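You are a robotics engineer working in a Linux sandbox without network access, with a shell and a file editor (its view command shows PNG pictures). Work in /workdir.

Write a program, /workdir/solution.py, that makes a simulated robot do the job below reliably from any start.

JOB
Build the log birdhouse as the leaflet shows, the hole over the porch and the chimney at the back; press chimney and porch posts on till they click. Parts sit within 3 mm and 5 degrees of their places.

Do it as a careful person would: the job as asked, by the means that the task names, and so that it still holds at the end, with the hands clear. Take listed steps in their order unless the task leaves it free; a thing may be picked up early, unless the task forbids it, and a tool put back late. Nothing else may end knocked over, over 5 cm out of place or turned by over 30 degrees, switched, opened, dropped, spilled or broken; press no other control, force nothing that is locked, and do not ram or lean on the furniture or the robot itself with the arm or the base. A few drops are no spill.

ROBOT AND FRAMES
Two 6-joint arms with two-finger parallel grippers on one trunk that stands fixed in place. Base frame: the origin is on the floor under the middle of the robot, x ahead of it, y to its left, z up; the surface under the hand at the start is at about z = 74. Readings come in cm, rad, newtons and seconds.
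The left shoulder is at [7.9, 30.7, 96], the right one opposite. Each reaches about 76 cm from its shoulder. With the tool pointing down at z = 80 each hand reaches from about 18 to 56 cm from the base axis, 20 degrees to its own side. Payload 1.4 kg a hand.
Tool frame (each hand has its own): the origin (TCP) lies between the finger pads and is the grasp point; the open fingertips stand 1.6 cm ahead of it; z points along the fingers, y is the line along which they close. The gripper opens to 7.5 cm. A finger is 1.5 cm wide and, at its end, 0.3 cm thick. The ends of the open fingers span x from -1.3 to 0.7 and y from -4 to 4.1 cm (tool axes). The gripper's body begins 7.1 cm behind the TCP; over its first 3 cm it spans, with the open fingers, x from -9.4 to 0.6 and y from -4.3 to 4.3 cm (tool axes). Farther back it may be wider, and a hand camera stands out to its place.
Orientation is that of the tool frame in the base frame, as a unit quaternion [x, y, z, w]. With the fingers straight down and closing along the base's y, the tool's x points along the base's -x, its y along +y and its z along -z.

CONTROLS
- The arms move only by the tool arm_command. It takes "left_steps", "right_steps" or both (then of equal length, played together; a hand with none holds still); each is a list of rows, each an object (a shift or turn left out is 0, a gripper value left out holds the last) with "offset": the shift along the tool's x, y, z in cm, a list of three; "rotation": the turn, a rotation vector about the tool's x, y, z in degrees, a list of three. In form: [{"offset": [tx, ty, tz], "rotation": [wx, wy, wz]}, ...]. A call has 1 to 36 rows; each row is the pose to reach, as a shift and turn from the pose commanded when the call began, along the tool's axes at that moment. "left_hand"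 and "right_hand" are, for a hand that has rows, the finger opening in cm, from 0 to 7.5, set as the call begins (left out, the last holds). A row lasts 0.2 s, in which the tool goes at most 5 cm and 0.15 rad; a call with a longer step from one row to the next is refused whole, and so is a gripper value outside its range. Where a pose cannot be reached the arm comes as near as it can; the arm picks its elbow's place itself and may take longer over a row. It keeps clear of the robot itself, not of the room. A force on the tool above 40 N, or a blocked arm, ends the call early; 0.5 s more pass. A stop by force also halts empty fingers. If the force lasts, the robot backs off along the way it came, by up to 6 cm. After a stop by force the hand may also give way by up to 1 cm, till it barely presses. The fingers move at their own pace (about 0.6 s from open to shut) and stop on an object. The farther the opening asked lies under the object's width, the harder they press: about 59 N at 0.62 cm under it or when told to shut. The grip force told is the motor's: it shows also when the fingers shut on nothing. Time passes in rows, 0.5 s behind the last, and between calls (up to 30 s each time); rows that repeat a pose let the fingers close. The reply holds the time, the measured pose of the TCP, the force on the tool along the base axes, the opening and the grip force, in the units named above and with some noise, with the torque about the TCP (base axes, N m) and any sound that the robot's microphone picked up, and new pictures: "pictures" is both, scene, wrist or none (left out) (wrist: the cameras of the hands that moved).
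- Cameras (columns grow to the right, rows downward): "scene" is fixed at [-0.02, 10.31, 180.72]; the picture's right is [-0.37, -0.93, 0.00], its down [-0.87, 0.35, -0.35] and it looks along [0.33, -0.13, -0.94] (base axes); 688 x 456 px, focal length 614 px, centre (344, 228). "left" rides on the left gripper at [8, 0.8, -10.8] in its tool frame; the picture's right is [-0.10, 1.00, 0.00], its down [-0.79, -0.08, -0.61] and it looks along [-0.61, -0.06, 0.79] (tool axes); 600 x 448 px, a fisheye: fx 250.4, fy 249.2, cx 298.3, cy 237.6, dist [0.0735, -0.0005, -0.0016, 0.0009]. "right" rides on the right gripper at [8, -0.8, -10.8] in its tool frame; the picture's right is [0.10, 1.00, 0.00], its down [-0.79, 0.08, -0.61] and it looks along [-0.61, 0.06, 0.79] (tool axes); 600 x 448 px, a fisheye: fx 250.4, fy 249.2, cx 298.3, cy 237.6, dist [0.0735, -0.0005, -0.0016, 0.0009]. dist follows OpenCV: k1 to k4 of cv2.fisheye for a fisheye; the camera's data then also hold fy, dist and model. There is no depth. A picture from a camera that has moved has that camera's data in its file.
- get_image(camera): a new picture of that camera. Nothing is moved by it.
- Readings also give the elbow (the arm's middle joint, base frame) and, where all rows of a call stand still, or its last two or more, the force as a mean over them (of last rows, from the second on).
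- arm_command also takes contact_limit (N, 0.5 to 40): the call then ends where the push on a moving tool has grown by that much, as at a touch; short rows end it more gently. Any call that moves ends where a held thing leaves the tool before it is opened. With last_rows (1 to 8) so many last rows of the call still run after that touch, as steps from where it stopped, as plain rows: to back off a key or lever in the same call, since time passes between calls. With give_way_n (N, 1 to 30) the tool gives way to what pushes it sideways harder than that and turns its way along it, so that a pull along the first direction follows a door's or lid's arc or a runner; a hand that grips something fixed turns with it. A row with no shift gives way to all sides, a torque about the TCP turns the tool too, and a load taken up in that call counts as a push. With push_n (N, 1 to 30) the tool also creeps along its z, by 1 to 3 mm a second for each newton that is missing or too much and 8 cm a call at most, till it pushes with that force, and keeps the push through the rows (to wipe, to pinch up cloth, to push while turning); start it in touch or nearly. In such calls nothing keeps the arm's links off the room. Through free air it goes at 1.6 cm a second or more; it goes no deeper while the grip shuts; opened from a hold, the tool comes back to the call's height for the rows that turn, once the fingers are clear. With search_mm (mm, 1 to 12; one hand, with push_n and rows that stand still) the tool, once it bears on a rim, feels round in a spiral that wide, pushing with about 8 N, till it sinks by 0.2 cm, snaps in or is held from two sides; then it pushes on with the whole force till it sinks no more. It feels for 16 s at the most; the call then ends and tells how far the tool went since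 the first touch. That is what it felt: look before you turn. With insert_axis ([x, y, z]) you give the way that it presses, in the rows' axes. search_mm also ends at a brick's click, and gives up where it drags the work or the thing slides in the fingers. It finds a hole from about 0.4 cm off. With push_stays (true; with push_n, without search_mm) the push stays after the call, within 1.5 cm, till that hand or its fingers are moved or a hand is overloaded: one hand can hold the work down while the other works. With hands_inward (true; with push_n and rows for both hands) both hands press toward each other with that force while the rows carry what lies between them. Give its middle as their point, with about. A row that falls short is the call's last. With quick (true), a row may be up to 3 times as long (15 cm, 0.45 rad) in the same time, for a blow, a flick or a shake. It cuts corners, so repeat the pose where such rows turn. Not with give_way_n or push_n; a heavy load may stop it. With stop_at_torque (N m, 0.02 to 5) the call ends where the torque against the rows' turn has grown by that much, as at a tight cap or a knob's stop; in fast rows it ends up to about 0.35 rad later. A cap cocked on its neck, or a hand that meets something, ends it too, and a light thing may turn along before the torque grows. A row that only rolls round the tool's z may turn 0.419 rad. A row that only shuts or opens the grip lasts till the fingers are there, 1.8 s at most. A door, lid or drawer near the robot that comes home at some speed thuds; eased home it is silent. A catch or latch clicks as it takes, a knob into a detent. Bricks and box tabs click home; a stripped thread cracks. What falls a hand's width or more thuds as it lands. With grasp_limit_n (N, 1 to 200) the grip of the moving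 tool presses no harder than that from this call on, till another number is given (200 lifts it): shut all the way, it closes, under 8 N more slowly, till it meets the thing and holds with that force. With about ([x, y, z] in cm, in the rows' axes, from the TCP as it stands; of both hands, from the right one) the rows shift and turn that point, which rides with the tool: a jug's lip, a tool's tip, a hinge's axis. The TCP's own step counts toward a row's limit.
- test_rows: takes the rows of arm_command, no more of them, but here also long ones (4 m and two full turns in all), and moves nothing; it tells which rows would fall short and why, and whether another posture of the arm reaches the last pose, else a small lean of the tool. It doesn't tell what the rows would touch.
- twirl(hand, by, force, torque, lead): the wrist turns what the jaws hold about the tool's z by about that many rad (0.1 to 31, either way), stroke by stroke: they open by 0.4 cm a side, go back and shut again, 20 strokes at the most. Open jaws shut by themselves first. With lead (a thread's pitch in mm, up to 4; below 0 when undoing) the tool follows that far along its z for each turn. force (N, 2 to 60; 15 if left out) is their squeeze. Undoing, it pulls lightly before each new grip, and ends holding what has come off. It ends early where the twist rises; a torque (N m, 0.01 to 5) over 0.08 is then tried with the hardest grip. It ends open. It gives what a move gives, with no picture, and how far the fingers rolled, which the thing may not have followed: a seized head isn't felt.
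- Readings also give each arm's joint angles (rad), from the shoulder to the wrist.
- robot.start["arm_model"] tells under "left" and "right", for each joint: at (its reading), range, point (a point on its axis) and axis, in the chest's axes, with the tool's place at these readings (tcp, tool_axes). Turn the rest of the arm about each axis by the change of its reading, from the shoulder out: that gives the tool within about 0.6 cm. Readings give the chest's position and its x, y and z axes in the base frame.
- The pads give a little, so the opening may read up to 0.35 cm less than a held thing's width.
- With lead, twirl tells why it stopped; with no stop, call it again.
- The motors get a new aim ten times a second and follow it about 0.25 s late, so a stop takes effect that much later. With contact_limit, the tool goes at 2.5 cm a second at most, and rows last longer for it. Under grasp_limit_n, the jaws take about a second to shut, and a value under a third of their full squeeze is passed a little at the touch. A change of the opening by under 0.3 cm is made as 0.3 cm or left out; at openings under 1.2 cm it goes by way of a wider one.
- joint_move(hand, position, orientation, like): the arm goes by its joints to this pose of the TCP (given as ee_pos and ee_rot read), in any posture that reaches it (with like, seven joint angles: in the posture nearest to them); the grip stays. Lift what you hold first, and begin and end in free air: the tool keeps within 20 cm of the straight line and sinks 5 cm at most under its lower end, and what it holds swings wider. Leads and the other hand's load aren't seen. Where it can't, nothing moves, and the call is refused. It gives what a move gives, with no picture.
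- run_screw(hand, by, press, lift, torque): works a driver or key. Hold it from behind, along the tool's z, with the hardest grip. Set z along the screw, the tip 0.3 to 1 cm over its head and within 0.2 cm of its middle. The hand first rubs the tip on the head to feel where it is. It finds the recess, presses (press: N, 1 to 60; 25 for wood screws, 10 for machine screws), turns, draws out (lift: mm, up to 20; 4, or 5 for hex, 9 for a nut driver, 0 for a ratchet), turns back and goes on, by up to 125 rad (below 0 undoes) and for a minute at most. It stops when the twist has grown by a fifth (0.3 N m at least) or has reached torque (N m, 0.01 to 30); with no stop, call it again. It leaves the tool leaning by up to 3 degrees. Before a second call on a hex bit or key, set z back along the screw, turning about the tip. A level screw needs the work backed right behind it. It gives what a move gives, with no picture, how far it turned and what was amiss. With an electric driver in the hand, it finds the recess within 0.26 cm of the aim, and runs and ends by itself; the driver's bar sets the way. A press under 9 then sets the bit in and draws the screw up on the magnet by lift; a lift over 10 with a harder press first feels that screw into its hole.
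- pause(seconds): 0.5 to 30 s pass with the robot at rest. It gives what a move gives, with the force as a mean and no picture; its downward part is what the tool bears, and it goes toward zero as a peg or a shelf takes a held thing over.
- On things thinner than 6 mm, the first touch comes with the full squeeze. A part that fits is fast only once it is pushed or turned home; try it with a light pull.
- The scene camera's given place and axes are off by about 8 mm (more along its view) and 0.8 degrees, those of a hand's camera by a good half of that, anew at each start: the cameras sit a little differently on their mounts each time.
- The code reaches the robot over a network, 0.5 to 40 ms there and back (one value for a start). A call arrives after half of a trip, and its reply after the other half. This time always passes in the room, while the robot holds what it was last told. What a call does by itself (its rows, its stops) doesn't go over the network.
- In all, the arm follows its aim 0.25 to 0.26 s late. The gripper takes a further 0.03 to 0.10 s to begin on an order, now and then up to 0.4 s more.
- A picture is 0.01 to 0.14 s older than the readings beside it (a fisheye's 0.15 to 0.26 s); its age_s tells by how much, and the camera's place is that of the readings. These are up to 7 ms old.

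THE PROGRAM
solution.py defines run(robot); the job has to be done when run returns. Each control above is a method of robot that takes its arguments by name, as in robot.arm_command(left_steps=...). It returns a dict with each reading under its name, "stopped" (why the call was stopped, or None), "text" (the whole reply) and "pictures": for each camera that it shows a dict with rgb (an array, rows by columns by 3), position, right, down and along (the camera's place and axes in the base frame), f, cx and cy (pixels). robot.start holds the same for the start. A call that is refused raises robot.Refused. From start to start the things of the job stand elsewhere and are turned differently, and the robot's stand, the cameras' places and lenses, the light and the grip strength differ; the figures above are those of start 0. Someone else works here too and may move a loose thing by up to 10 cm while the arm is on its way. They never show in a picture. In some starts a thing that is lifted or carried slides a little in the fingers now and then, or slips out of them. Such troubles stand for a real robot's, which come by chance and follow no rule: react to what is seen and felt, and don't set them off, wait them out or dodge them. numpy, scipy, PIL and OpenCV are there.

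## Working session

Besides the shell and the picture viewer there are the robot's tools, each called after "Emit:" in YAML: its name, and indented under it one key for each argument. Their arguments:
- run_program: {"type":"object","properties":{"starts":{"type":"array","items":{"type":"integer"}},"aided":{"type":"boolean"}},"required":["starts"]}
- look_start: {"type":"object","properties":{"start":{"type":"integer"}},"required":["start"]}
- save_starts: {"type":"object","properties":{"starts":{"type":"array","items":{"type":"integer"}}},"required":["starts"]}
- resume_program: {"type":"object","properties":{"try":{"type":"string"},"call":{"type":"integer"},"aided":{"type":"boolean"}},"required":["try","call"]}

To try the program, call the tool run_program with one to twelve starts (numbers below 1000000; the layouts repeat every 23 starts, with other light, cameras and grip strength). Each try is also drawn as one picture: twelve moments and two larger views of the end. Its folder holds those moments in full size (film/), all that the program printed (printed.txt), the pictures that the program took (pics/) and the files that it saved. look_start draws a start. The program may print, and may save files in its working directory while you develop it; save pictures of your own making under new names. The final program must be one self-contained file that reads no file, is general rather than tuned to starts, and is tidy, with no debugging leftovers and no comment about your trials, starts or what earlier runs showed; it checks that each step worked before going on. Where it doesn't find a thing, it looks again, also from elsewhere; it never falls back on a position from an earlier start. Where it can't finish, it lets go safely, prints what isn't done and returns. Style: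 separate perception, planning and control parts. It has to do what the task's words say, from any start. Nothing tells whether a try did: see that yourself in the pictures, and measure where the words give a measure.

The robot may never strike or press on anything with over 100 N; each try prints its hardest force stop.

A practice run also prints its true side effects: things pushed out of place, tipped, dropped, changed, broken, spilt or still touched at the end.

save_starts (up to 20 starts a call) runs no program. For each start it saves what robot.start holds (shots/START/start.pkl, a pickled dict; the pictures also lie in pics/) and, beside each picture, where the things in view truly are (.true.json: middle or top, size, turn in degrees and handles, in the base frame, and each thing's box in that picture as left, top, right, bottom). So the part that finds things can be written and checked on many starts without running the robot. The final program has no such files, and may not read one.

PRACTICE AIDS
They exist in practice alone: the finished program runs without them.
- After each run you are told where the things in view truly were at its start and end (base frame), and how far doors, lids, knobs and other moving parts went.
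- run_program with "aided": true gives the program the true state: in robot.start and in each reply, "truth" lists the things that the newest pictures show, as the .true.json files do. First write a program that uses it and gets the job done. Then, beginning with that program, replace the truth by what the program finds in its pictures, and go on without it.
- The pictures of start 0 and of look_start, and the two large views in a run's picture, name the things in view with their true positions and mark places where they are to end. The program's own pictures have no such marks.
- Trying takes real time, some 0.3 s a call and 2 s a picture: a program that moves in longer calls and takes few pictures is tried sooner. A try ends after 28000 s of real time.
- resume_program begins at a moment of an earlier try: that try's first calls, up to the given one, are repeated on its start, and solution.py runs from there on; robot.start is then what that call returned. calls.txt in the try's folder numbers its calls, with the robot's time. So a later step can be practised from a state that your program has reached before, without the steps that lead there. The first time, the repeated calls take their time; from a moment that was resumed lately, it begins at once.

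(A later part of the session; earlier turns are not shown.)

```bash
cd /workdir; wc -l src/*.py; diff -r /tmp/src_v12 src | head -400; ls dev
```

```text
   250 src/10_geometry.py
   189 src/20_kit.py
   199 src/30_robot.py
  1011 src/40_perception.py
   640 src/50_planning.py
   167 src/60_control.py
   647 src/70_job.py
  3103 total
diff -r /tmp/src_v12/10_geometry.py src/10_geometry.py
15a16
> from scipy.spatial.distance import cdist
diff -r /tmp/src_v12/20_kit.py src/20_kit.py
116a117,118
> LYING_FLAT = shift(0, -3.6, 0.8) @ spin(X, -np.pi / 2)      # a gable that has fallen over
> GABLE_RESTS = [[pose()], [LYING_FLAT], [HALF_TURN @ LYING_FLAT]]
123,124c125,126
< FRONT_GABLE = Kind("gable with a hole", 1, gable_shape(True), WARM, [[pose()]], quarter_turns(pose(), 2))
< BACK_GABLE = Kind("plain gable", 1, gable_shape(False), WARM, [[pose()]], quarter_turns(pose(), 2))
---
> FRONT_GABLE = Kind("gable with a hole", 1, gable_shape(True), WARM, GABLE_RESTS, quarter_turns(pose(), 2))
> BACK_GABLE = Kind("plain gable", 1, gable_shape(False), WARM, GABLE_RESTS, quarter_turns(pose(), 2))
diff -r /tmp/src_v12/40_perception.py src/40_perception.py
534,535c534,536
<     for kind in sorted(+sought, key=lambda k: -k.shape.radius):
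<         candidates = chart.candidates(kind, kind.rests[0][0], ground is None or ground.stray_area)
---
>     for kind, rests in [(kind, rests) for kind in sorted(+sought, key=lambda k: -k.shape.radius)
>                         for rests in (kind.rests[::-1] if ground and kind in GABLES else kind.rests[:1])]:
>         candidates = chart.candidates(kind, rests[0], ground is None or ground.stray_area)
539c540
<             guesses, others = [Thing(kind, where @ rest) for rest in kind.rests[0]], found + list(known)
---
>             guesses, others = [Thing(kind, where @ rest) for rest in rests], found + list(known)
796a798,802
> 
> 
> def sight_offered(view, part):
>     """Fits the part that the other hand holds up."""
>     return Fit([view], [part], (), FREE, (20, 14) + COARSE, pose(p=part.middle), restarts=36)
diff -r /tmp/src_v12/50_planning.py src/50_planning.py
8a9
> DRAW_BACK = 4.5                 # how far a hand draws back from a part that the other one has taken over
22a24,36
> class StandingArm:
>     """A limb at one tool pose, as an obstacle for the other arm. It serves as its own shape."""
> 
>     def __init__(self, limb, tool):
>         centres, radii = limb.model.link_balls(tool)
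>         self.centres, self.radii = np.vstack([apply(tool, limb.balls[:, :3]), centres]), np.r_[limb.balls[:, 3], radii]
>         self.corners = np.vstack([self.centres - self.radii[:, None], self.centres + self.radii[:, None]])
>         self.shape, self.pose = self, pose()
> 
>     def distance(self, points, limit):
>         return np.minimum((cdist(points, self.centres) - self.radii).min(1), limit)
> 
> 
158a173,183
> def grips_on_flat_gable():
>     """By a lower corner, with the fingers' straight or slanted edges about upright and toward the middle."""
>     for end, width in itertools.product((1, -1), (3.0, 4.2)):
>         inward = np.array([-end * np.cos(20 * DEG), np.sin(20 * DEG)])
>         x, y = (end * 8.755, LYING_FLAT[Y, 3]) + (width / 2 / np.tan(20 * DEG) - 0.45) * inward
>         for turned_round, upright in ((180, 0), (0, 41)):
>             for tilt in (0, 12, -12):
>                 tips = tips_at(x, y, 0.3, np.arctan2(*inward[::-1]) / DEG + turned_round, upright + tilt)
>                 yield inverse(LYING_FLAT) @ tips, width + 0.3, abs(tilt) / 12
> 
> 
190c215
< GABLE_GRIPS = Grips(grips_along((0.3,), 5.0, 1.6))
---
> GABLE_GRIPS = Grips(grips_along((0.3,), 5.0, 1.6), grips_on_flat_gable())
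201c226
< def reach_costs(model, tools, rise):
---
> def reach_costs(model, tools, rise, downward=0.35):
204c229
<     likely = (tools[..., Z, Z] < -0.35) & (norm(tools[..., :2, 3] - model.base[:2]) < 76)
---
>     likely = (tools[..., Z, Z] < -downward) & (norm(tools[..., :2, 3] - model.base[:2]) < 76)
251c276
<     """Takes a part with one hold and sets it down elsewhere with the same grip."""
---
>     """Takes a part with one hold and sets it down elsewhere with the same grip, unless it has no give."""
307c332
<         yaws = np.arange(0, np.pi if thing.kind in LOGS + GABLES else 2 * np.pi, 22.5 * DEG)
---
>         yaws = np.arange(0, np.pi if thing.kind in LOGS else 2 * np.pi, 22.5 * DEG)
376a402,436
> def lies_flat(thing):
>     return thing.kind in GABLES and abs(thing.pose[Z, Y]) > 0.7
> 
> 
> def held_by_corner(held):
>     return held.kind in GABLES and abs(held.pose[Y, Y]) < 0.7
> 
> 
> def plan_lifting(gable, takes):
>     """A move that takes up a flat gable, for the other hand to take it over."""
>     moves = (Move(gable, take, None, take.cost + GABLE_GRIPS.costs[index]) for (_, index), take in takes.items())
>     return min(moves, key=lambda move: move.cost)
> 
> 
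> def plan_change_of_hands(room, giver, taker, held, width):
>     """The giver's pose that holds a gable about upright in the air, and the taker's hold on it there; or None."""
>     places = np.array(list(itertools.product(range(30, 52, 4), range(-20, 21, 5), TABLE + np.array([9, 13, 17]))))
>     yaws, tilts, rolls = np.array(list(itertools.product(range(0, 360, 15), (-20, 0, 20), (-20, 0, 20)))).T * DEG
>     poses = pose((turn(Z, yaws) @ turn(X, tilts) @ turn(Y, rolls))[:, None], places).reshape(-1, 4, 4)
>     offers = poses @ inverse(held.pose) @ shift(z=np.array([0, -DRAW_BACK]))[:, None]
>     costs = reach_costs(giver, offers, 0.0, downward=-0.2).max(0)
>     poses, offers, costs = poses[np.isfinite(costs)], offers[:, np.isfinite(costs)], costs[np.isfinite(costs)]
>     grips = (held.kind.symmetries[:, None] @ GABLE_GRIPS.tools[GABLE_GRIPS.firm][4:14:3]).reshape(-1, 4, 4)
>     takes = poses[:, None] @ shift(z=np.array([0, HOVER]))[:, None, None] @ grips
>     costs = costs[:, None] + reach_costs(taker, takes, 0.0).max(0) + room.reluctance(taker, takes[0])
>     for index, grip in np.argwhere(np.isfinite(costs))[np.argsort(costs[np.isfinite(costs)])][:6000:10]:
>         offering, taking = Limb(giver, width + 1.5), Limb(taker, 4.0)
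>         if (room.clearance(offers[:, index], Limb(giver, width + 1.5, held), 3.0).min() > 2.5
>                 and room.clearance(takes[:, index, grip], taking, 3.0).min() > 2.5
>                 and all(Room([StandingArm(offering, offer)]).clearance(takes[:, index, grip], taking).min() > 1.2
>                         for offer in offers[:, index])):
>             return offers[0, index], Hold(taker, held.at(poses[index]), takes[0, index, grip], 1.6, 4.0, 0.0)
>     return None
> 
> 
443a504
>                  plan_lifting(thing, takes[thing]) if lies_flat(thing) else
diff -r /tmp/src_v12/70_job.py src/70_job.py
54a55,63
>     def other(self, arm):
>         return next(other for other in self.arms.values() if other is not arm)
> 
>     def room_for(self, arm):
>         """The room that an arm moves in; the other arm is part of it unless it is parked."""
>         other = self.other(arm)
>         standing = [] if other.parked else [StandingArm(Limb(other.model, other.opening, other.held), other.tool)]
>         return self.room.with_(*standing)
> 
67,69c76
<         for other in self.arms.values():
<             if other is not arm:
<                 self.park(other)
---
>         self.park(self.other(arm))
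74c81
<         route = plan_route(limb, self.room, arm.tool, tool, loaded=bool(arm.held))
---
>         route = plan_route(limb, self.room_for(arm), arm.tool, tool, loaded=bool(arm.held))
221c228
<     def grasp(self, arm, tool, width, further=()):
---
>     def grasp(self, arm, tool, width, further=(), up=(0, 0, 1)):
223c230,231
<         arm.glide(raised(tool, 1.8), step=0.6)
---
>         high, low = pose(p=np.outer((1.8, 0.6), up)) @ tool
>         arm.glide(high, step=0.6)
225c233
<         for goal in (raised(tool, 0.6), tool, *further):
---
>         for goal in (low, tool, *further):
309c317,341
<         self.set_down(self.pick(move.thing, move.take), move.give)
---
>         arm = self.pick(move.thing, move.take)
>         if move.give:
>             self.set_down(arm, move.give)
> 
>     def change_hands(self, giver):
>         """Holds up a gable that is gripped by a corner, and takes it from above with the other hand."""
>         taker, name = self.other(giver), giver.held.kind.name
>         plan = plan_change_of_hands(self.room, giver.model, taker.model, giver.held, giver.grip_width)
>         if plan is None:
>             raise Trouble(f"there is no room to pass the {name} to the other hand")
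>         offer, hold = plan
>         self.travel(giver, offer)
>         self.attempt, gable = hold, giver.held.at(giver.tool @ giver.held.pose)
>         if not self._travel(taker, gable.pose @ shift(z=HOVER) @ hold.grip, hold.opening):
>             raise Trouble(f"the {taker.side} hand has no clear way to the other one")
>         fit = sight_offered(taker.look(), gable)
>         if fit.support < 0.5:
>             raise Trouble(f"the {name} is not seen in the other hand")
>         taker.glide(fit.pose @ shift(z=HOVER) @ hold.grip)
>         if not self.grasp(taker, fit.pose @ hold.grip, hold.width, up=fit.pose[:3, Z]):
>             raise Trouble(f"the {name} is not caught by the {taker.side} hand")
>         giver.set_opening(giver.grip_width + 1.5)
>         taker.held, taker.grip_width, giver.held = gable.at(inverse(hold.grip)), taker.opening, None
>         giver.glide(giver.tool @ shift(z=-DRAW_BACK), step=0.6)
>         self.park(giver)
388c420
<         """Goes on with a part that is still in the hand after a setback: to its seat, or else to the table."""
---
>         """Goes on with a part that is still in the hand: to the other hand, to its seat, or else to the table."""
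392a425,426
>         if held_by_corner(arm.held):
>             return self.change_hands(arm)
541c575
<         for arm in self.arms.values():
---
>         for arm in sorted(self.arms.values(), key=lambda arm: -arm.tool[Z, 3]):
556c590
<             clear = self.room.clearance(tools, Limb(arm.model, arm.opening, arm.held))[:, 0]
---
>             clear = self.room_for(arm).clearance(tools, Limb(arm.model, arm.opening, arm.held))[:, 0]
__pycache__
ba0.py
cal.py
calall.sh
chk.py
closeup_solution.py
crop.py
drops.py
dry.py
ends.py
ex.py
exp.py
finals.py
fingerfit.py
hooks.py
kfit.py
kfit2.py
kin.py
lib.py
mod0.py
mont.py
nudge.py
peek.py
pf.py
pf2.py
replay.py
routes.py
stop.py
survey_solution.py
vis0.py
```

```bash
cd /workdir; cat src/50_planning.py
```

```text
# =============================================================================
# Planning: free room, routes, grips, and places to put things
# =============================================================================

ROBOT_BODY = Shape([block(-20, 16, -43, 43, 79, 87)] + [turned([(8.5, 80), (8.5, 112)], (6, y)) for y in (30, -30)],
                   step=20)
TRANSIT_MARGIN = 1.6
HOVER = 3.5                     # height over a grip from which the hand looks and comes down
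DRAW_BACK = 4.5                 # how far a hand draws back from a part that the other one has taken over
TIP = shift(-0.1, 0, -1.55)     # the TCP as seen from the middle of the fingertips


class Limb:
    """An arm with balls round its hand, widened for their uncertainty, and round a thing held in the tool frame."""

    def __init__(self, model, opening, held=None):
        self.model, self.balls = model, hand_balls(opening, model.mount())
        self.balls[:, 3] += 0.06 + 0.025 * norm(self.balls[:, [X, Z]] - (0, 1.6))
        if held is not None:
            points = apply(held.pose, held.shape.points[::3])
            self.balls = np.vstack([self.balls, np.insert(points, 3, 0.2, axis=1)])


class StandingArm:
    """A limb at one tool pose, as an obstacle for the other arm. It serves as its own shape."""

    def __init__(self, limb, tool):
        centres, radii = limb.model.link_balls(tool)
        self.centres, self.radii = np.vstack([apply(tool, limb.balls[:, :3]), centres]), np.r_[limb.balls[:, 3], radii]
        self.corners = np.vstack([self.centres - self.radii[:, None], self.centres + self.radii[:, None]])
        self.shape, self.pose = self, pose()

    def distance(self, points, limit):
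        return np.minimum((cdist(points, self.centres) - self.radii).min(1), limit)


class Room:
    """What the arms keep clear of: known things, foreign ground of unknown height, and holds that failed.

    Ghosts are parts that are being looked for, at the places where they were last seen.
    """

    def __init__(self, things, ground=None, failed=(), ghosts=()):
        self.things, self.ground, self.failed, self.ghosts = list(things), ground, failed, list(ghosts)

    def without(self, *things):
        return Room([thing for thing in self.things if thing not in things], self.ground, self.failed, self.ghosts)

    def with_(self, *things):
        return Room(self.things + list(things), self.ground, self.failed, self.ghosts)

    def reluctance(self, model, tools):
        """Extra cost of tool poses that are much like those of failed holds."""
        costs = np.zeros(tools.shape[:-2])
        for hold in (hold for hold in self.failed if hold.model is model):
            near = norm(tools[..., :3, 3] - hold.tool[:3, 3]) < 3.0
            alike = (tools[..., :3, :3] * hold.tool[:3, :3]).sum((-1, -2)) > 1 + 2 * np.cos(18 * DEG)
            costs += 3.5 * near * alike
        return costs

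    def clearance(self, tools, limb, limit=TRANSIT_MARGIN):
        """For each tool pose, how far the arm stays from known things and from foreign ground."""
        hand = self.free(apply(tools, limb.balls[:, :3]), limb.balls[:, 3], limit, body=True)
        return np.minimum(hand, self.free(*limb.model.link_balls(tools), limit))

    def free(self, centres, radii, limit, body=False):
        """For each set of balls, how far it stays from known things and from foreign ground."""
        points = centres.reshape(-1, 3)
        radii = np.resize(radii, len(points))
        free = np.minimum(points[:, Z] - TABLE, radii + limit)
        low, high = points.min(0) - radii.max() - limit, points.max(0) + radii.max() + limit
        if body and low[X] < ROBOT_BODY.high[X]:
            free = ROBOT_BODY.distance(points, free)
        for thing in self.things + self.ghosts:
            corners = apply(thing.pose, thing.shape.corners)
            if (corners.min(0) < high).all() and (corners.max(0) > low).all():
                free = thing.shape.distance(apply(inverse(thing.pose), points), free)
        foreign = radii + limit if self.ground is None else self.ground.from_foreign(points)
        both = np.minimum(np.stack([free, foreign], -1) - radii[:, None], limit)
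        return both.reshape(centres.shape[:-1] + (2,)).min(-2)


def detours(model, tool):
    """Poses higher up, farther back or more upright than a tool pose."""
    offset = tool[:2, 3] - model.base[:2]
    inward, backward = -np.r_[unit(offset), 0], np.cross(tool[:3, Y], (0, 0, -1))
    ways = [0 * inward, 7 * inward, 15 * inward, 9 * backward, 18 * backward]
    poses = [pose(p=way + (0, 0, up)) @ tool for way in ways for up in (0.5, 3, 7, 12)]
    swing, roll = model.solve(tool)[0][[0, 5]]
    poses += [aim(np.r_[model.base[:2] - inward[:2] * out, z], swing / DEG, 20) @ spin(Z, -roll * share)
              for out, z in ((34, 97), (42, 99), (40, 106)) for share in (0, 1)]
    return poses


def joint_line(model, first, last, step):
    """Joint angles on the straight way between two postures, about step cm apart at the hand."""
    distance, angle = gap(*model.chain([first, last])[0])
    count = int(max(distance + 12 * angle, 30 * np.abs(last - first).max()) / step) + 2
    return first + np.outer(np.linspace(0, 1, count), last - first)


def plan_route(limb, room, start, goal, loaded=False):
    """The corners, as joint angles, of a clear way between two true tool poses, or None.

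    A loaded hand would rather stay over the table.
    """
    model = limb.model
    tools = np.array([start, goal] + detours(model, start) + detours(model, goal))
    angles, reach = model.angles_for(tools)
    clear = room.clearance(tools, limb)
    needed = np.minimum(clear - 0.15, TRANSIT_MARGIN - 0.15)
    usable = (reach > 0.03) & (clear[:, 0] > 1.0) & (clear[:, 1] >= needed[:2, 1].min())
    usable[:2] = True
    angles, needed = angles[usable], needed[usable]
    lengths = norm((angles[:, None] - angles) * (1.5, 1, 1, 0.7, 0.7, 0.4)) + 0.2
    if loaded:
        beyond = np.maximum(2 - room.ground.lookup(room.ground.inside, tools[usable, :3, 3]), 0)
        lengths += 0.3 * (beyond + beyond[:, None])
    checked = set()
    while True:
        total, parents = dijkstra(lengths, indices=1, return_predecessors=True)
        if np.isinf(total[0]):
            return None
        path = [0]
        while path[-1] != 1:
            path.append(parents[path[-1]])
        for a, b in zip(path, path[1:]):
            if (a, b) not in checked:
                way = model.true_pose(model.chain(joint_line(model, angles[a], angles[b], 1.5))[0])
                if (room.clearance(way, limb) < np.minimum(needed[a], needed[b])).any():
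                    lengths[a, b] = lengths[b, a] = 0
                    break
                checked.add((a, b))
        else:
            return angles[path]


class Grips:
    """The ways to hold a kind of part: tool poses in its frame, widths and costs.

    The firm ones serve for building, the makeshift ones only to fetch a part nearer.
    """

    def __init__(self, firm, makeshift=()):
        firm = list(firm)
        tools, self.widths, self.costs = map(np.array, zip(*firm, *makeshift))
        self.tools, self.firm = tools @ TIP, np.arange(len(tools)) < len(firm)
        self.costs[~self.firm] += 2.5


def tips_at(x, y, lowest, yaw, pitch):
    """The fingertips over a point, with their lower corner at a height."""
    return aim((x, y, lowest + 0.47 * abs(np.sin(pitch * DEG))), yaw, pitch)


def grips_along(places, lowest, width, yaw=0):
    """Grips from above on the sides of a part that runs along its x, or at a yaw to that."""
    for place, pitch in itertools.product(places, range(-20, 60, 5)):
        cost = 0.4 * abs(place) + ((pitch - 15) / 35) ** 2
        yield spin(Z, yaw * DEG) @ tips_at(place, 0, lowest, 0, pitch), width, cost


def makeshift_grips_on_log(shape):
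    """By the end, with one finger in the notch, which also serves to roll it; and across a log that has rolled."""
    for end, pitch in itertools.product((1, -1), (-38, -25, 10, 25, 35, 45, 52)):
        yield tips_at(end * (shape.high[X] - 0.6), 0.15 * np.sign(pitch), 0.58, 90, pitch), LOG_END, 0.5
    for tool, width, cost in grips_along((0, 1.5, -1.5), -0.6, 2.0):
        yield spin(X, np.pi / 2) @ tool, width, cost
    for roll, pitch in itertools.product((51, -51), range(-15, 50, 10)):
        yield spin(X, roll * DEG) @ tips_at(0, 0, -0.4, 0, pitch), 2.27, 1.0


def grips_on_flat_gable():
    """By a lower corner, with the fingers' straight or slanted edges about upright and toward the middle."""
    for end, width in itertools.product((1, -1), (3.0, 4.2)):
        inward = np.array([-end * np.cos(20 * DEG), np.sin(20 * DEG)])
        x, y = (end * 8.755, LYING_FLAT[Y, 3]) + (width / 2 / np.tan(20 * DEG) - 0.45) * inward
        for turned_round, upright in ((180, 0), (0, 41)):
            for tilt in (0, 12, -12):
                tips = tips_at(x, y, 0.3, np.arctan2(*inward[::-1]) / DEG + turned_round, upright + tilt)
                yield inverse(LYING_FLAT) @ tips, width + 0.3, abs(tilt) / 12


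def grips_on_roof_peg():
    for yaw, pitch in itertools.product(range(0, 360, 30), (20, 35, 50)):
        yield tips_at(0, CHIMNEY_Y, RIDGE + 0.25, yaw, pitch) @ shift(-0.2), 0.6, 0.0


def grips_on_stub(height, width, depth):
    """Grips on a small upright part; laid on its side, it is met at a pitch 90 degrees less."""
    for pitch in range(40, 75, 5):
        yield aim((0, 0, height), 0, pitch) @ shift(z=depth), width, ((pitch - 55) / 15) ** 2


def grips_on_lying_stub(shape):
    """Grips along a small lying part, a little skew to it, and from end to end."""
    length, width = shape.high[Z], 2 * shape.high[X]
    upright = shift(z=0.45 * length) @ spin(Y, -np.pi / 2)
    for pitch in (0, 20, 35, 44, 49):
        for way, skew in itertools.product((0, 180), (0, 18, -18, 35, -35)):
            tips = tips_at(0, 0, -0.36 * width, way + skew, pitch)
            yield upright @ tips, width + abs(skew) / 22, (skew / 20) ** 2 - 2
        for way in (1, -1):
            yield upright @ tips_at(0.05 * length, way * pitch / 120, -0.38 * width, way * 90, pitch), length, 0.0


def grips_on_sills():
    for x, yaw in itertools.product((DOWEL_X, -DOWEL_X), (90, -90)):
        for tool, width, cost in grips_along((-5.3, -4.6, -0.7, 0, 0.7, 1.4, 2.1), 0.12, 2.0, yaw):
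            yield shift(x, HOUSE_Y, PLATE) @ tool, width, cost


LONG_GRIPS = Grips(grips_along((0, 1, -1, 2, -2), -0.6, 2.0), makeshift_grips_on_log(LONG_SHAPE))
SHORT_GRIPS = Grips(grips_along((0, 1, -1), -0.6, 2.0), makeshift_grips_on_log(SHORT_SHAPE))
GABLE_GRIPS = Grips(grips_along((0.3,), 5.0, 1.6), grips_on_flat_gable())
GRIPS = {
    FLOOR: Grips(grips_on_sills()),
    LONG_PLAIN: LONG_GRIPS, LONG_GREEN: LONG_GRIPS, SHORT_PLAIN: SHORT_GRIPS, SHORT_GREEN: SHORT_GRIPS,
    FRONT_GABLE: GABLE_GRIPS, BACK_GABLE: GABLE_GRIPS,
    ROOF: Grips(itertools.chain(*(grips_along((0.3, -0.7), 8.75, 1.8, yaw) for yaw in (90, -90))), grips_on_roof_peg()),
    CHIMNEY: Grips(grips_on_stub(1.55, 2.5, 0.6), grips_on_lying_stub(CHIMNEY_SHAPE)),
    POST: Grips(grips_on_stub(2.2, 1.6, 0.24), grips_on_lying_stub(POST_SHAPE)),
}


def reach_costs(model, tools, rise, downward=0.35):
    """How awkward tool poses are for an arm, also when raised; infinite where it can't get."""
    costs = np.full(tools.shape[:-2], np.inf)
    likely = (tools[..., Z, Z] < -downward) & (norm(tools[..., :2, 3] - model.base[:2]) < 76)
    angles, reach = model.angles_for(tools[likely])
    reach = np.minimum(reach, model.angles_for(raised(tools[likely], rise))[1])
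    fine = (reach > 0.05) & (angles[:, 2] < 140 * DEG)
    costs[likely] = np.where(fine, 0.12 / np.maximum(reach, 0.05) + 0.15 * (angles[:, 4:] ** 2).sum(1), np.inf)
    return costs


class Hold:
    """One arm's hand on a part at one place."""

    def __init__(self, model, thing, tool, width, opening, cost):
        self.model, self.thing, self.tool = model, thing, tool
        self.width, self.opening, self.cost = width, opening, cost

    @property
    def grip(self):
        return inverse(self.thing.pose) @ self.tool


def find_holds(models, room, thing, rise=HOVER, only=None, grips=None):
    """The best clear hold for each arm and grip, keyed by both; the room includes the thing."""
    grips, holds, only = grips or GRIPS[thing.kind], {}, only and set(only)
    poses = thing.pose @ thing.kind.symmetries
    tools = poses[:, None] @ grips.tools
    for model in models:
        costs = reach_costs(model, tools, rise) + room.reluctance(model, tools)
        if only is not None:
            costs[:, [(model, index) not in only for index in range(len(grips.costs))]] = np.inf
        for width in np.unique(grips.widths):
            which = np.argwhere(np.isfinite(costs) & (grips.widths == width))
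            for spare, penalty in ((1.7, 0), (1.2, 0.3), (0.8, 1.0)):
                if not len(which):
                    break
                way = raised(tools[tuple(which.T)], np.linspace(0, rise, int(rise / 3) + 2)[:, None])
                clear = room.clearance(way, Limb(model, width + spare), 1.0).min(0)
                for (side, index), (known, foreign) in zip(which, clear):
                    cost = costs[side, index] + penalty + 4 * max(0.15 - known, 0) + 0.7 * (1 - foreign)
                    best = holds.get((model, index))
                    if known > 0 and (best is None or cost < best.cost):
                        holds[model, index] = Hold(model, thing.at(poses[side]), tools[side, index], width,
                                                   width + spare, cost)
                which = which[(clear[:, 0] < 0.15) & (clear[:, 0] > -0.6)]
    return holds


class Move:
    """Takes a part with one hold and sets it down elsewhere with the same grip, unless it has no give."""

    def __init__(self, thing, take, give, cost):
        self.thing, self.take, self.give, self.cost = thing, take, give, cost


def direct_move(thing, takes, gives):
    costs = GRIPS[thing.kind].costs
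    moves = [Move(thing, take, gives[key], take.cost + gives[key].cost + costs[key[1]])
             for key, take in takes.items() if key in gives]
    return min(moves, key=lambda move: move.cost, default=None)


def clear_grips(model, things, thing, rise, grips, margin=0.0):
    """Grip numbers and tool poses that fit on a thing among others, whatever the arm can reach."""
    rows = []
    tools = (thing.pose @ thing.kind.symmetries)[:, None] @ grips.tools
    for width in np.unique(grips.widths):
        which = np.argwhere((tools[..., Z, Z] < -0.35) & (grips.widths == width))
        if len(which):
            way = raised(tools[tuple(which.T)], np.linspace(0, rise, 3)[:, None])
            balls = Limb(model, width + 1.2).balls
            clear = Room(things + [thing]).free(apply(way, balls[:, :3]), balls[:, 3], 0.5)
            rows += list(which[clear.min(0)[:, 0] > margin])
    sides, indices = np.array(rows, int).reshape(-1, 2).T
< truncated lines 301-370 >
...t in spots.things])
    for _ in range(25):
        best = total.argmin()
        if np.isinf(total[best]) or len(moves) == 3:
            break
        spot = spots.things[best]
        holds = find_holds(models, others.with_(spot), spot, only=[*takes, *gives])
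        move, later = direct_move(thing, takes, holds), onward[best]
        if gives and later == last[best]:
            second = direct_move(spot, holds, gives)
            later = second.cost + REGRIP if second else np.inf
        if move and np.isfinite(later):
            move.cost += later + spots.crowding[best]
            moves.append(move)
        distance, angle = gap(poses, spot.pose)
        total[(distance < 4) & (angle < 0.6)] = np.inf
    return min(moves, key=lambda move: move.cost, default=None)


def on_its_side(thing):
    return thing.kind in LOGS and abs(rest_of(thing)[Z, Z]) < 0.9


def plan_righting(models, room, log, takes, keep_off):
    """A move that rolls a log from its side onto its notches, or takes it to where there is room for that."""
    grips, upright = GRIPS[log.kind], log.kind.rests[0][0]
    by_end = itertools.product(models, np.flatnonzero(grips.widths == LOG_END))
    rolling = {key: Hold(key[0], log, None, LOG_END, None, 0.0) for key in by_end}
    return (plan_stopover(models, room, log, takes, {}, keep_off, upright)
            or plan_stopover(models, room, log, takes, rolling, [*keep_off, log]))


def lies_flat(thing):
    return thing.kind in GABLES and abs(thing.pose[Z, Y]) > 0.7


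def held_by_corner(held):
    return held.kind in GABLES and abs(held.pose[Y, Y]) < 0.7


def plan_lifting(gable, takes):
    """A move that takes up a flat gable, for the other hand to take it over."""
    moves = (Move(gable, take, None, take.cost + GABLE_GRIPS.costs[index]) for (_, index), take in takes.items())
    return min(moves, key=lambda move: move.cost)


def plan_change_of_hands(room, giver, taker, held, width):
    """The giver's pose that holds a gable about upright in the air, and the taker's hold on it there; or None."""
    places = np.array(list(itertools.product(range(30, 52, 4), range(-20, 21, 5), TABLE + np.array([9, 13, 17]))))
    yaws, tilts, rolls = np.array(list(itertools.product(range(0, 360, 15), (-20, 0, 20), (-20, 0, 20)))).T * DEG
    poses = pose((turn(Z, yaws) @ turn(X, tilts) @ turn(Y, rolls))[:, None], places).reshape(-1, 4, 4)
    offers = poses @ inverse(held.pose) @ shift(z=np.array([0, -DRAW_BACK]))[:, None]
    costs = reach_costs(giver, offers, 0.0, downward=-0.2).max(0)
    poses, offers, costs = poses[np.isfinite(costs)], offers[:, np.isfinite(costs)], costs[np.isfinite(costs)]
    grips = (held.kind.symmetries[:, None] @ GABLE_GRIPS.tools[GABLE_GRIPS.firm][4:14:3]).reshape(-1, 4, 4)
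    takes = poses[:, None] @ shift(z=np.array([0, HOVER]))[:, None, None] @ grips
    costs = costs[:, None] + reach_costs(taker, takes, 0.0).max(0) + room.reluctance(taker, takes[0])
    for index, grip in np.argwhere(np.isfinite(costs))[np.argsort(costs[np.isfinite(costs)])][:6000:10]:
        offering, taking = Limb(giver, width + 1.5), Limb(taker, 4.0)
        if (room.clearance(offers[:, index], Limb(giver, width + 1.5, held), 3.0).min() > 2.5
                and room.clearance(takes[:, index, grip], taking, 3.0).min() > 2.5
                and all(Room([StandingArm(offering, offer)]).clearance(takes[:, index, grip], taking).min() > 1.2
                        for offer in offers[:, index])):
            return offers[0, index], Hold(taker, held.at(poses[index]), takes[0, index, grip], 1.6, 4.0, 0.0)
    return None


def present_grip(held, width):
    return Grips([(inverse(TIP @ held.pose), width, 0.0)])


def hold_as_it_is(model, room, held, width, goal, rise):
    """The hold that puts the part in the hand at a goal without a new grip, or None."""
    return find_holds([model], room.with_(goal), goal, rise, grips=present_grip(held, width)).get((model, 0))


def releases(held):
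    """Poses over the table from which the part in the hand comes to rest when let go; the gentlest first.

    Where the hand can't lean far enough, the part is left to tip over the last bit.
    """
    def fingers(rest):
        return (rest @ inverse(held.pose))[:3, Z]

    rests = [min(group[0] @ held.kind.symmetries, key=lambda rest: fingers(rest)[Z]) for group in held.kind.rests]
    yield from rests if held.kind in LOGS else sorted(rests, key=lambda rest: fingers(rest)[Z])
    for tilt, drop in ((12 * DEG, 0.3), (24 * DEG, 0.3), (24 * DEG, 0.8)) if held.kind not in GABLES else ():
        tilted = from_twist(np.r_[0, 0, 0, tilt * unit(np.cross(fingers(rests[0]), (0, 0, -1)))]) @ rests[0]
        yield raised(tilted, drop - apply(tilted, held.shape.corners)[:, Z].min())


def plan_put_down(model, room, held, width, tool):
    """A hold that puts the part in the hand on a free spot not far off, or None."""
    for rest in releases(held):
        spots = Spots([model], room, held, rest, (), present_grip(held, width))
        costs = spots.cheapest({(model, 0): 0.0}) + [0.03 * norm(spot.middle - tool[:3, 3]) for spot in spots.things]
        order = np.argsort(costs)[:min(np.isfinite(costs).sum(), 60)]
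        holds = (hold_as_it_is(model, room, held, width, spots.things[index], HOVER) for index in order)
        best = min(itertools.islice(filter(None, holds), 6), key=lambda hold: hold.cost, default=None)
        if best:
            return best
    return None


def firm_holds(models, room, goal, rise):
    firm = itertools.product(models, np.flatnonzero(GRIPS[goal.kind].firm))
    return find_holds(models, room.with_(goal), goal, rise, only=list(firm))


def plan_unblocking(models, room, loose, target, is_free):
    """A move that takes away a loose part which keeps the hands from a target."""
    near = [thing for thing in loose if thing is not target and norm(thing.middle - target.middle) < 25]
    near.sort(key=lambda thing: norm(thing.middle - target.middle) - 2 * thing.middle[Z])
    culprits = [thing for thing in near if is_free(room.without(thing))]
    for thing in culprits or (near if is_free(room.without(*near)) else []):
        move = plan_stopover(models, room, thing, find_holds(models, room, thing), {}, [bulk([target], 7), thing])
        if move:
            return move
    return None


def plan_delivery(models, room, candidates, goal, rise):
    """The next move that brings one of the candidates toward a goal, and whether it gets there."""
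    gives = candidates and firm_holds(models, room, goal, rise)
    if not gives:
        return None, False
    takes = {thing: find_holds(models, room, thing) for thing in candidates}
    direct = min(filter(None, (direct_move(thing, takes[thing], gives) for thing in candidates)),
                 key=lambda move: move.cost, default=None)
    if direct and direct.cost < 4 + REGRIP:
        return direct, True
    graspable = sorted((t for t in candidates if takes[t]),
                       key=lambda t: (on_its_side(t), min(hold.cost for hold in takes[t].values())))
    stopovers = (plan_righting(models, room, thing, takes[thing], [goal]) if on_its_side(thing) else
                 plan_lifting(thing, takes[thing]) if lies_flat(thing) else
                 plan_stopover(models, room, thing, takes[thing], gives, [goal]) for thing in graspable)
    stopover = next(filter(None, stopovers), None)
    if direct and (stopover is None or direct.cost < stopover.cost + 1):
        return direct, True
    return stopover, False


def floor_way(start, goal, count=9):
    """Poses of the floor as it slides to a goal, or to each of several; it turns mostly toward the end."""
    shares = np.linspace(0, 1, count).reshape((-1,) + (1,) * (goal.ndim - 2))
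    yaws = heading(start) + heading(inverse(start) @ goal) * shares ** 1.5
    return pose(turn(Z, yaws), start[:3, 3] + shares[..., None] * (goal[..., :3, 3] - start[:3, 3]))


def in_floors_way(way, thing, spare=0.9):
    """Whether a loose thing is where the floor slides, or crowds the place where it stops."""
    local = apply(inverse(way), footprint(thing, 3.0))
    beside = norm(np.maximum(np.abs(local[..., :2]) - FLOOR.hull.high[:2], 0)).min(-1)
    wanted = 2.5 * spare if thing.middle[Z] > TABLE + 2 else 0.0
    return (beside.min(0) < np.minimum(spare, beside[0] - 0.1)) | (beside[-1] < wanted)


def house_before(seat, floor_pose):
    """The floor and what is built on it by the time that a seat is due."""
    return [Thing(FLOOR, floor_pose)] + [earlier.on(floor_pose) for earlier in SEATS[:SEATS.index(seat)]]


def bulk(things, margin):
    """A block round some things, square to the first of them."""
    corners = np.vstack([apply(inverse(things[0].pose) @ thing.pose, thing.shape.corners) for thing in things])
    zone = things[0].at(things[0].pose)
    zone.shape = Shape([block(*np.c_[corners.min(0) - margin, corners.max(0) + margin].ravel())], step=20)
    return zone


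def last_seat(kind):
    return [seat for seat in SEATS if seat.kind is kind][-1]


def seat_costs(models, floors, seat, loose):
    """For each pose of the floor, the cost of the best way to fill a seat, with a change of hands if need be."""
    base, grips = shift(z=TABLE), GRIPS[seat.kind]
    indices, tools = clear_grips(models[0], house_before(seat, base), seat.on(base), seat.entry, grips, 0.02)
    lying_there = Thing(seat.kind, base @ seat.kind.rests[0][0])
    from_table = clear_grips(models[0], [], lying_there, 0.0, grips, 0.02)[0]
    usable = np.flatnonzero(np.isin(indices, from_table) & grips.firm[indices])
    directions = np.c_[tools[usable, :3, Z] / 0.17, tools[usable, :3, X] / 0.5].round()
    usable = usable[np.unique(directions, axis=0, return_index=True)[1]]
    tools, best = floors[:, None] @ raised(tools[usable], -TABLE), np.full(len(floors), np.inf)
    for model in models:
        far = [model.outward * thing.middle[Y] < -10 for thing in loose if thing.kind is seat.kind]
        costs = travel_costs(model, tools, seat.entry + 2) + grips.costs[indices[usable]]
        best = np.minimum(best, costs.min(1, initial=np.inf) + (REGRIP + 1) * np.mean(far or [0]))
    return best


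def rank_sites(models, ground, floor, loose, seats, stuck):
    """Places for the floor from which the arms reach all the seats, and their costs."""
    places = np.array(list(itertools.product(np.arange(32, 55, 2), np.arange(-16, 17, 2), [TABLE])))
    yaws = heading(floor.pose) + np.arange(-180, 180, 12) * DEG
    sites = np.concatenate([floor.pose[None], pose(turn(Z, yaws)[:, None], places).reshape(-1, 4, 4)])
    distance, angle = gap(floor.pose, sites)
    costs = np.r_[-2 * REGRIP, np.zeros(len(sites) - 1)] + 0.1 * distance + 3 * angle
    outline = footprint(Thing(FLOOR, pose()), 4.0)
    costs[1:][ground.lookup(ground.inside, apply(sites[1:], outline)).min(1) < -1] = np.inf
    for number, seat in enumerate(sorted(seats, key=lambda seat: not seat.clicks)):
        if number == min(2, len(seats) - 1):
            way = floor_way(floor.pose, sites)
            foreign = ground.lookup(ground.foreign, apply(way, outline)).min(-1)
            costs[foreign.min(0) < np.minimum(1.0, foreign[0] - 0.1)] = np.inf
            costs += sum((REGRIP + 1 + 20 * (thing in stuck)) * in_floors_way(way, thing) for thing in loose)
        keep = np.argsort(costs)[:min(np.isfinite(costs).sum(), 5000 if number < 3 else 1000 if number < 7 else 300)]
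        if not len(keep):
            break
        sites, costs = sites[keep], costs[keep] + seat_costs(models, sites[keep], seat, loose)
    return sites, costs


def choose_site(models, room, house, seats, stuck):
    """Where the floor should stand, and which loose parts have to make way first; None if nowhere."""
    loose, best = room.without(*house).things, (np.inf, None)
    sites, costs = rank_sites(models, room.ground, house[0], loose, seats, stuck)
    holds = {}
    for thing in loose:
        later = [other for other in loose if PARTS.index(other.kind) > max(PARTS.index(thing.kind), len(LOGS) - 1)]
        holds[thing] = list(find_holds(models, Room([thing] + later, room.ground), thing).values())
    graspable = functools.cache(lambda thing: bool(find_holds(models, room, thing)))

    def walled_in(thing, site):
        walls = Room(house_before(last_seat(thing.kind), site))
        return norm(thing.middle - site[:3, 3]) < 35 and holds[thing] and not any(
            walls.clearance(hold.tool[None], Limb(hold.model, hold.opening))[0, 0] > 0.9
            for hold in holds[thing])

    for index in np.argsort(costs)[:40]:
        if costs[index] < best[0]:
            way = floor_way(house[0].pose, sites[index])
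            movers = [thing for thing in loose if in_floors_way(way, thing)]
            walled = [thing for thing in loose if thing not in movers and walled_in(thing, sites[index])]
            cost = costs[index] + (REGRIP + 1) * len(walled) + 20 * sum(not graspable(t) for t in movers + walled)
            best = min(best, (cost, (sites[index], movers + walled)), key=lambda option: option[0])
    return best[1]


def plan_slide(models, room, house, goal):
    """The hold on a sill or a top log that slides the floor farthest toward a goal, and the floor's way."""
    floor, best = house[0], (np.inf, None, None)
    way, loose = floor_way(floor.pose, goal, 17), room.without(*house)
    for thing in (thing for thing in house[-2:] if thing.kind in LOGS + [FLOOR]):
        rise = TABLE + DOWEL_TOP - thing.pose[Z, 3] - (PLATE if thing is floor else 0) + 0.5
        for (_, index), hold in firm_holds(models, room.without(thing), thing, rise).items():
            tools = way @ inverse(floor.pose) @ hold.tool
            costs = travel_costs(hold.model, tools, rise)
            count = int(np.cumprod(np.isfinite(costs)).sum())
            if count < 3:
                continue
            cost = hold.cost + GRIPS[thing.kind].costs[index] + costs[:count].max() + 0.8 * (len(way) - count)
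            if cost < best[0] and loose.clearance(tools[:count], Limb(hold.model, hold.opening))[:, 0].min() > 0.3:
                best = cost, hold, way[:count]
    return best[1:]


def look_poses(model, room, target, distance):
    """Clear tool poses whose camera has a point in full view, the most convenient first."""
    bearing = np.arctan2(*(target - model.base)[1::-1]) / DEG
    angles = np.array(list(itertools.product(range(-100, 101, 20), range(-15, 76, 15), (-25, 0, 25))))
    tools = np.array([aim((0, 0, 0), bearing + yaw, pitch, lean) for yaw, pitch, lean in angles])
    cameras = tools @ model.mount()
    rays = cameras[:, :3, :3] @ unit(np.array([0, -0.4, 1]))
    tools[:, :3, 3] = target - distance * rays - cameras[:, :3, 3]
    costs = reach_costs(model, tools, 0.0) + 3 * (1 + rays[:, Z])
    order = np.argsort(costs)[:np.isfinite(costs).sum()]
    if not len(order):
        return []
    clear = room.clearance(tools[order], Limb(model, WIDEST))
    return list(tools[order[(clear > 1.5).all(1)]])
```

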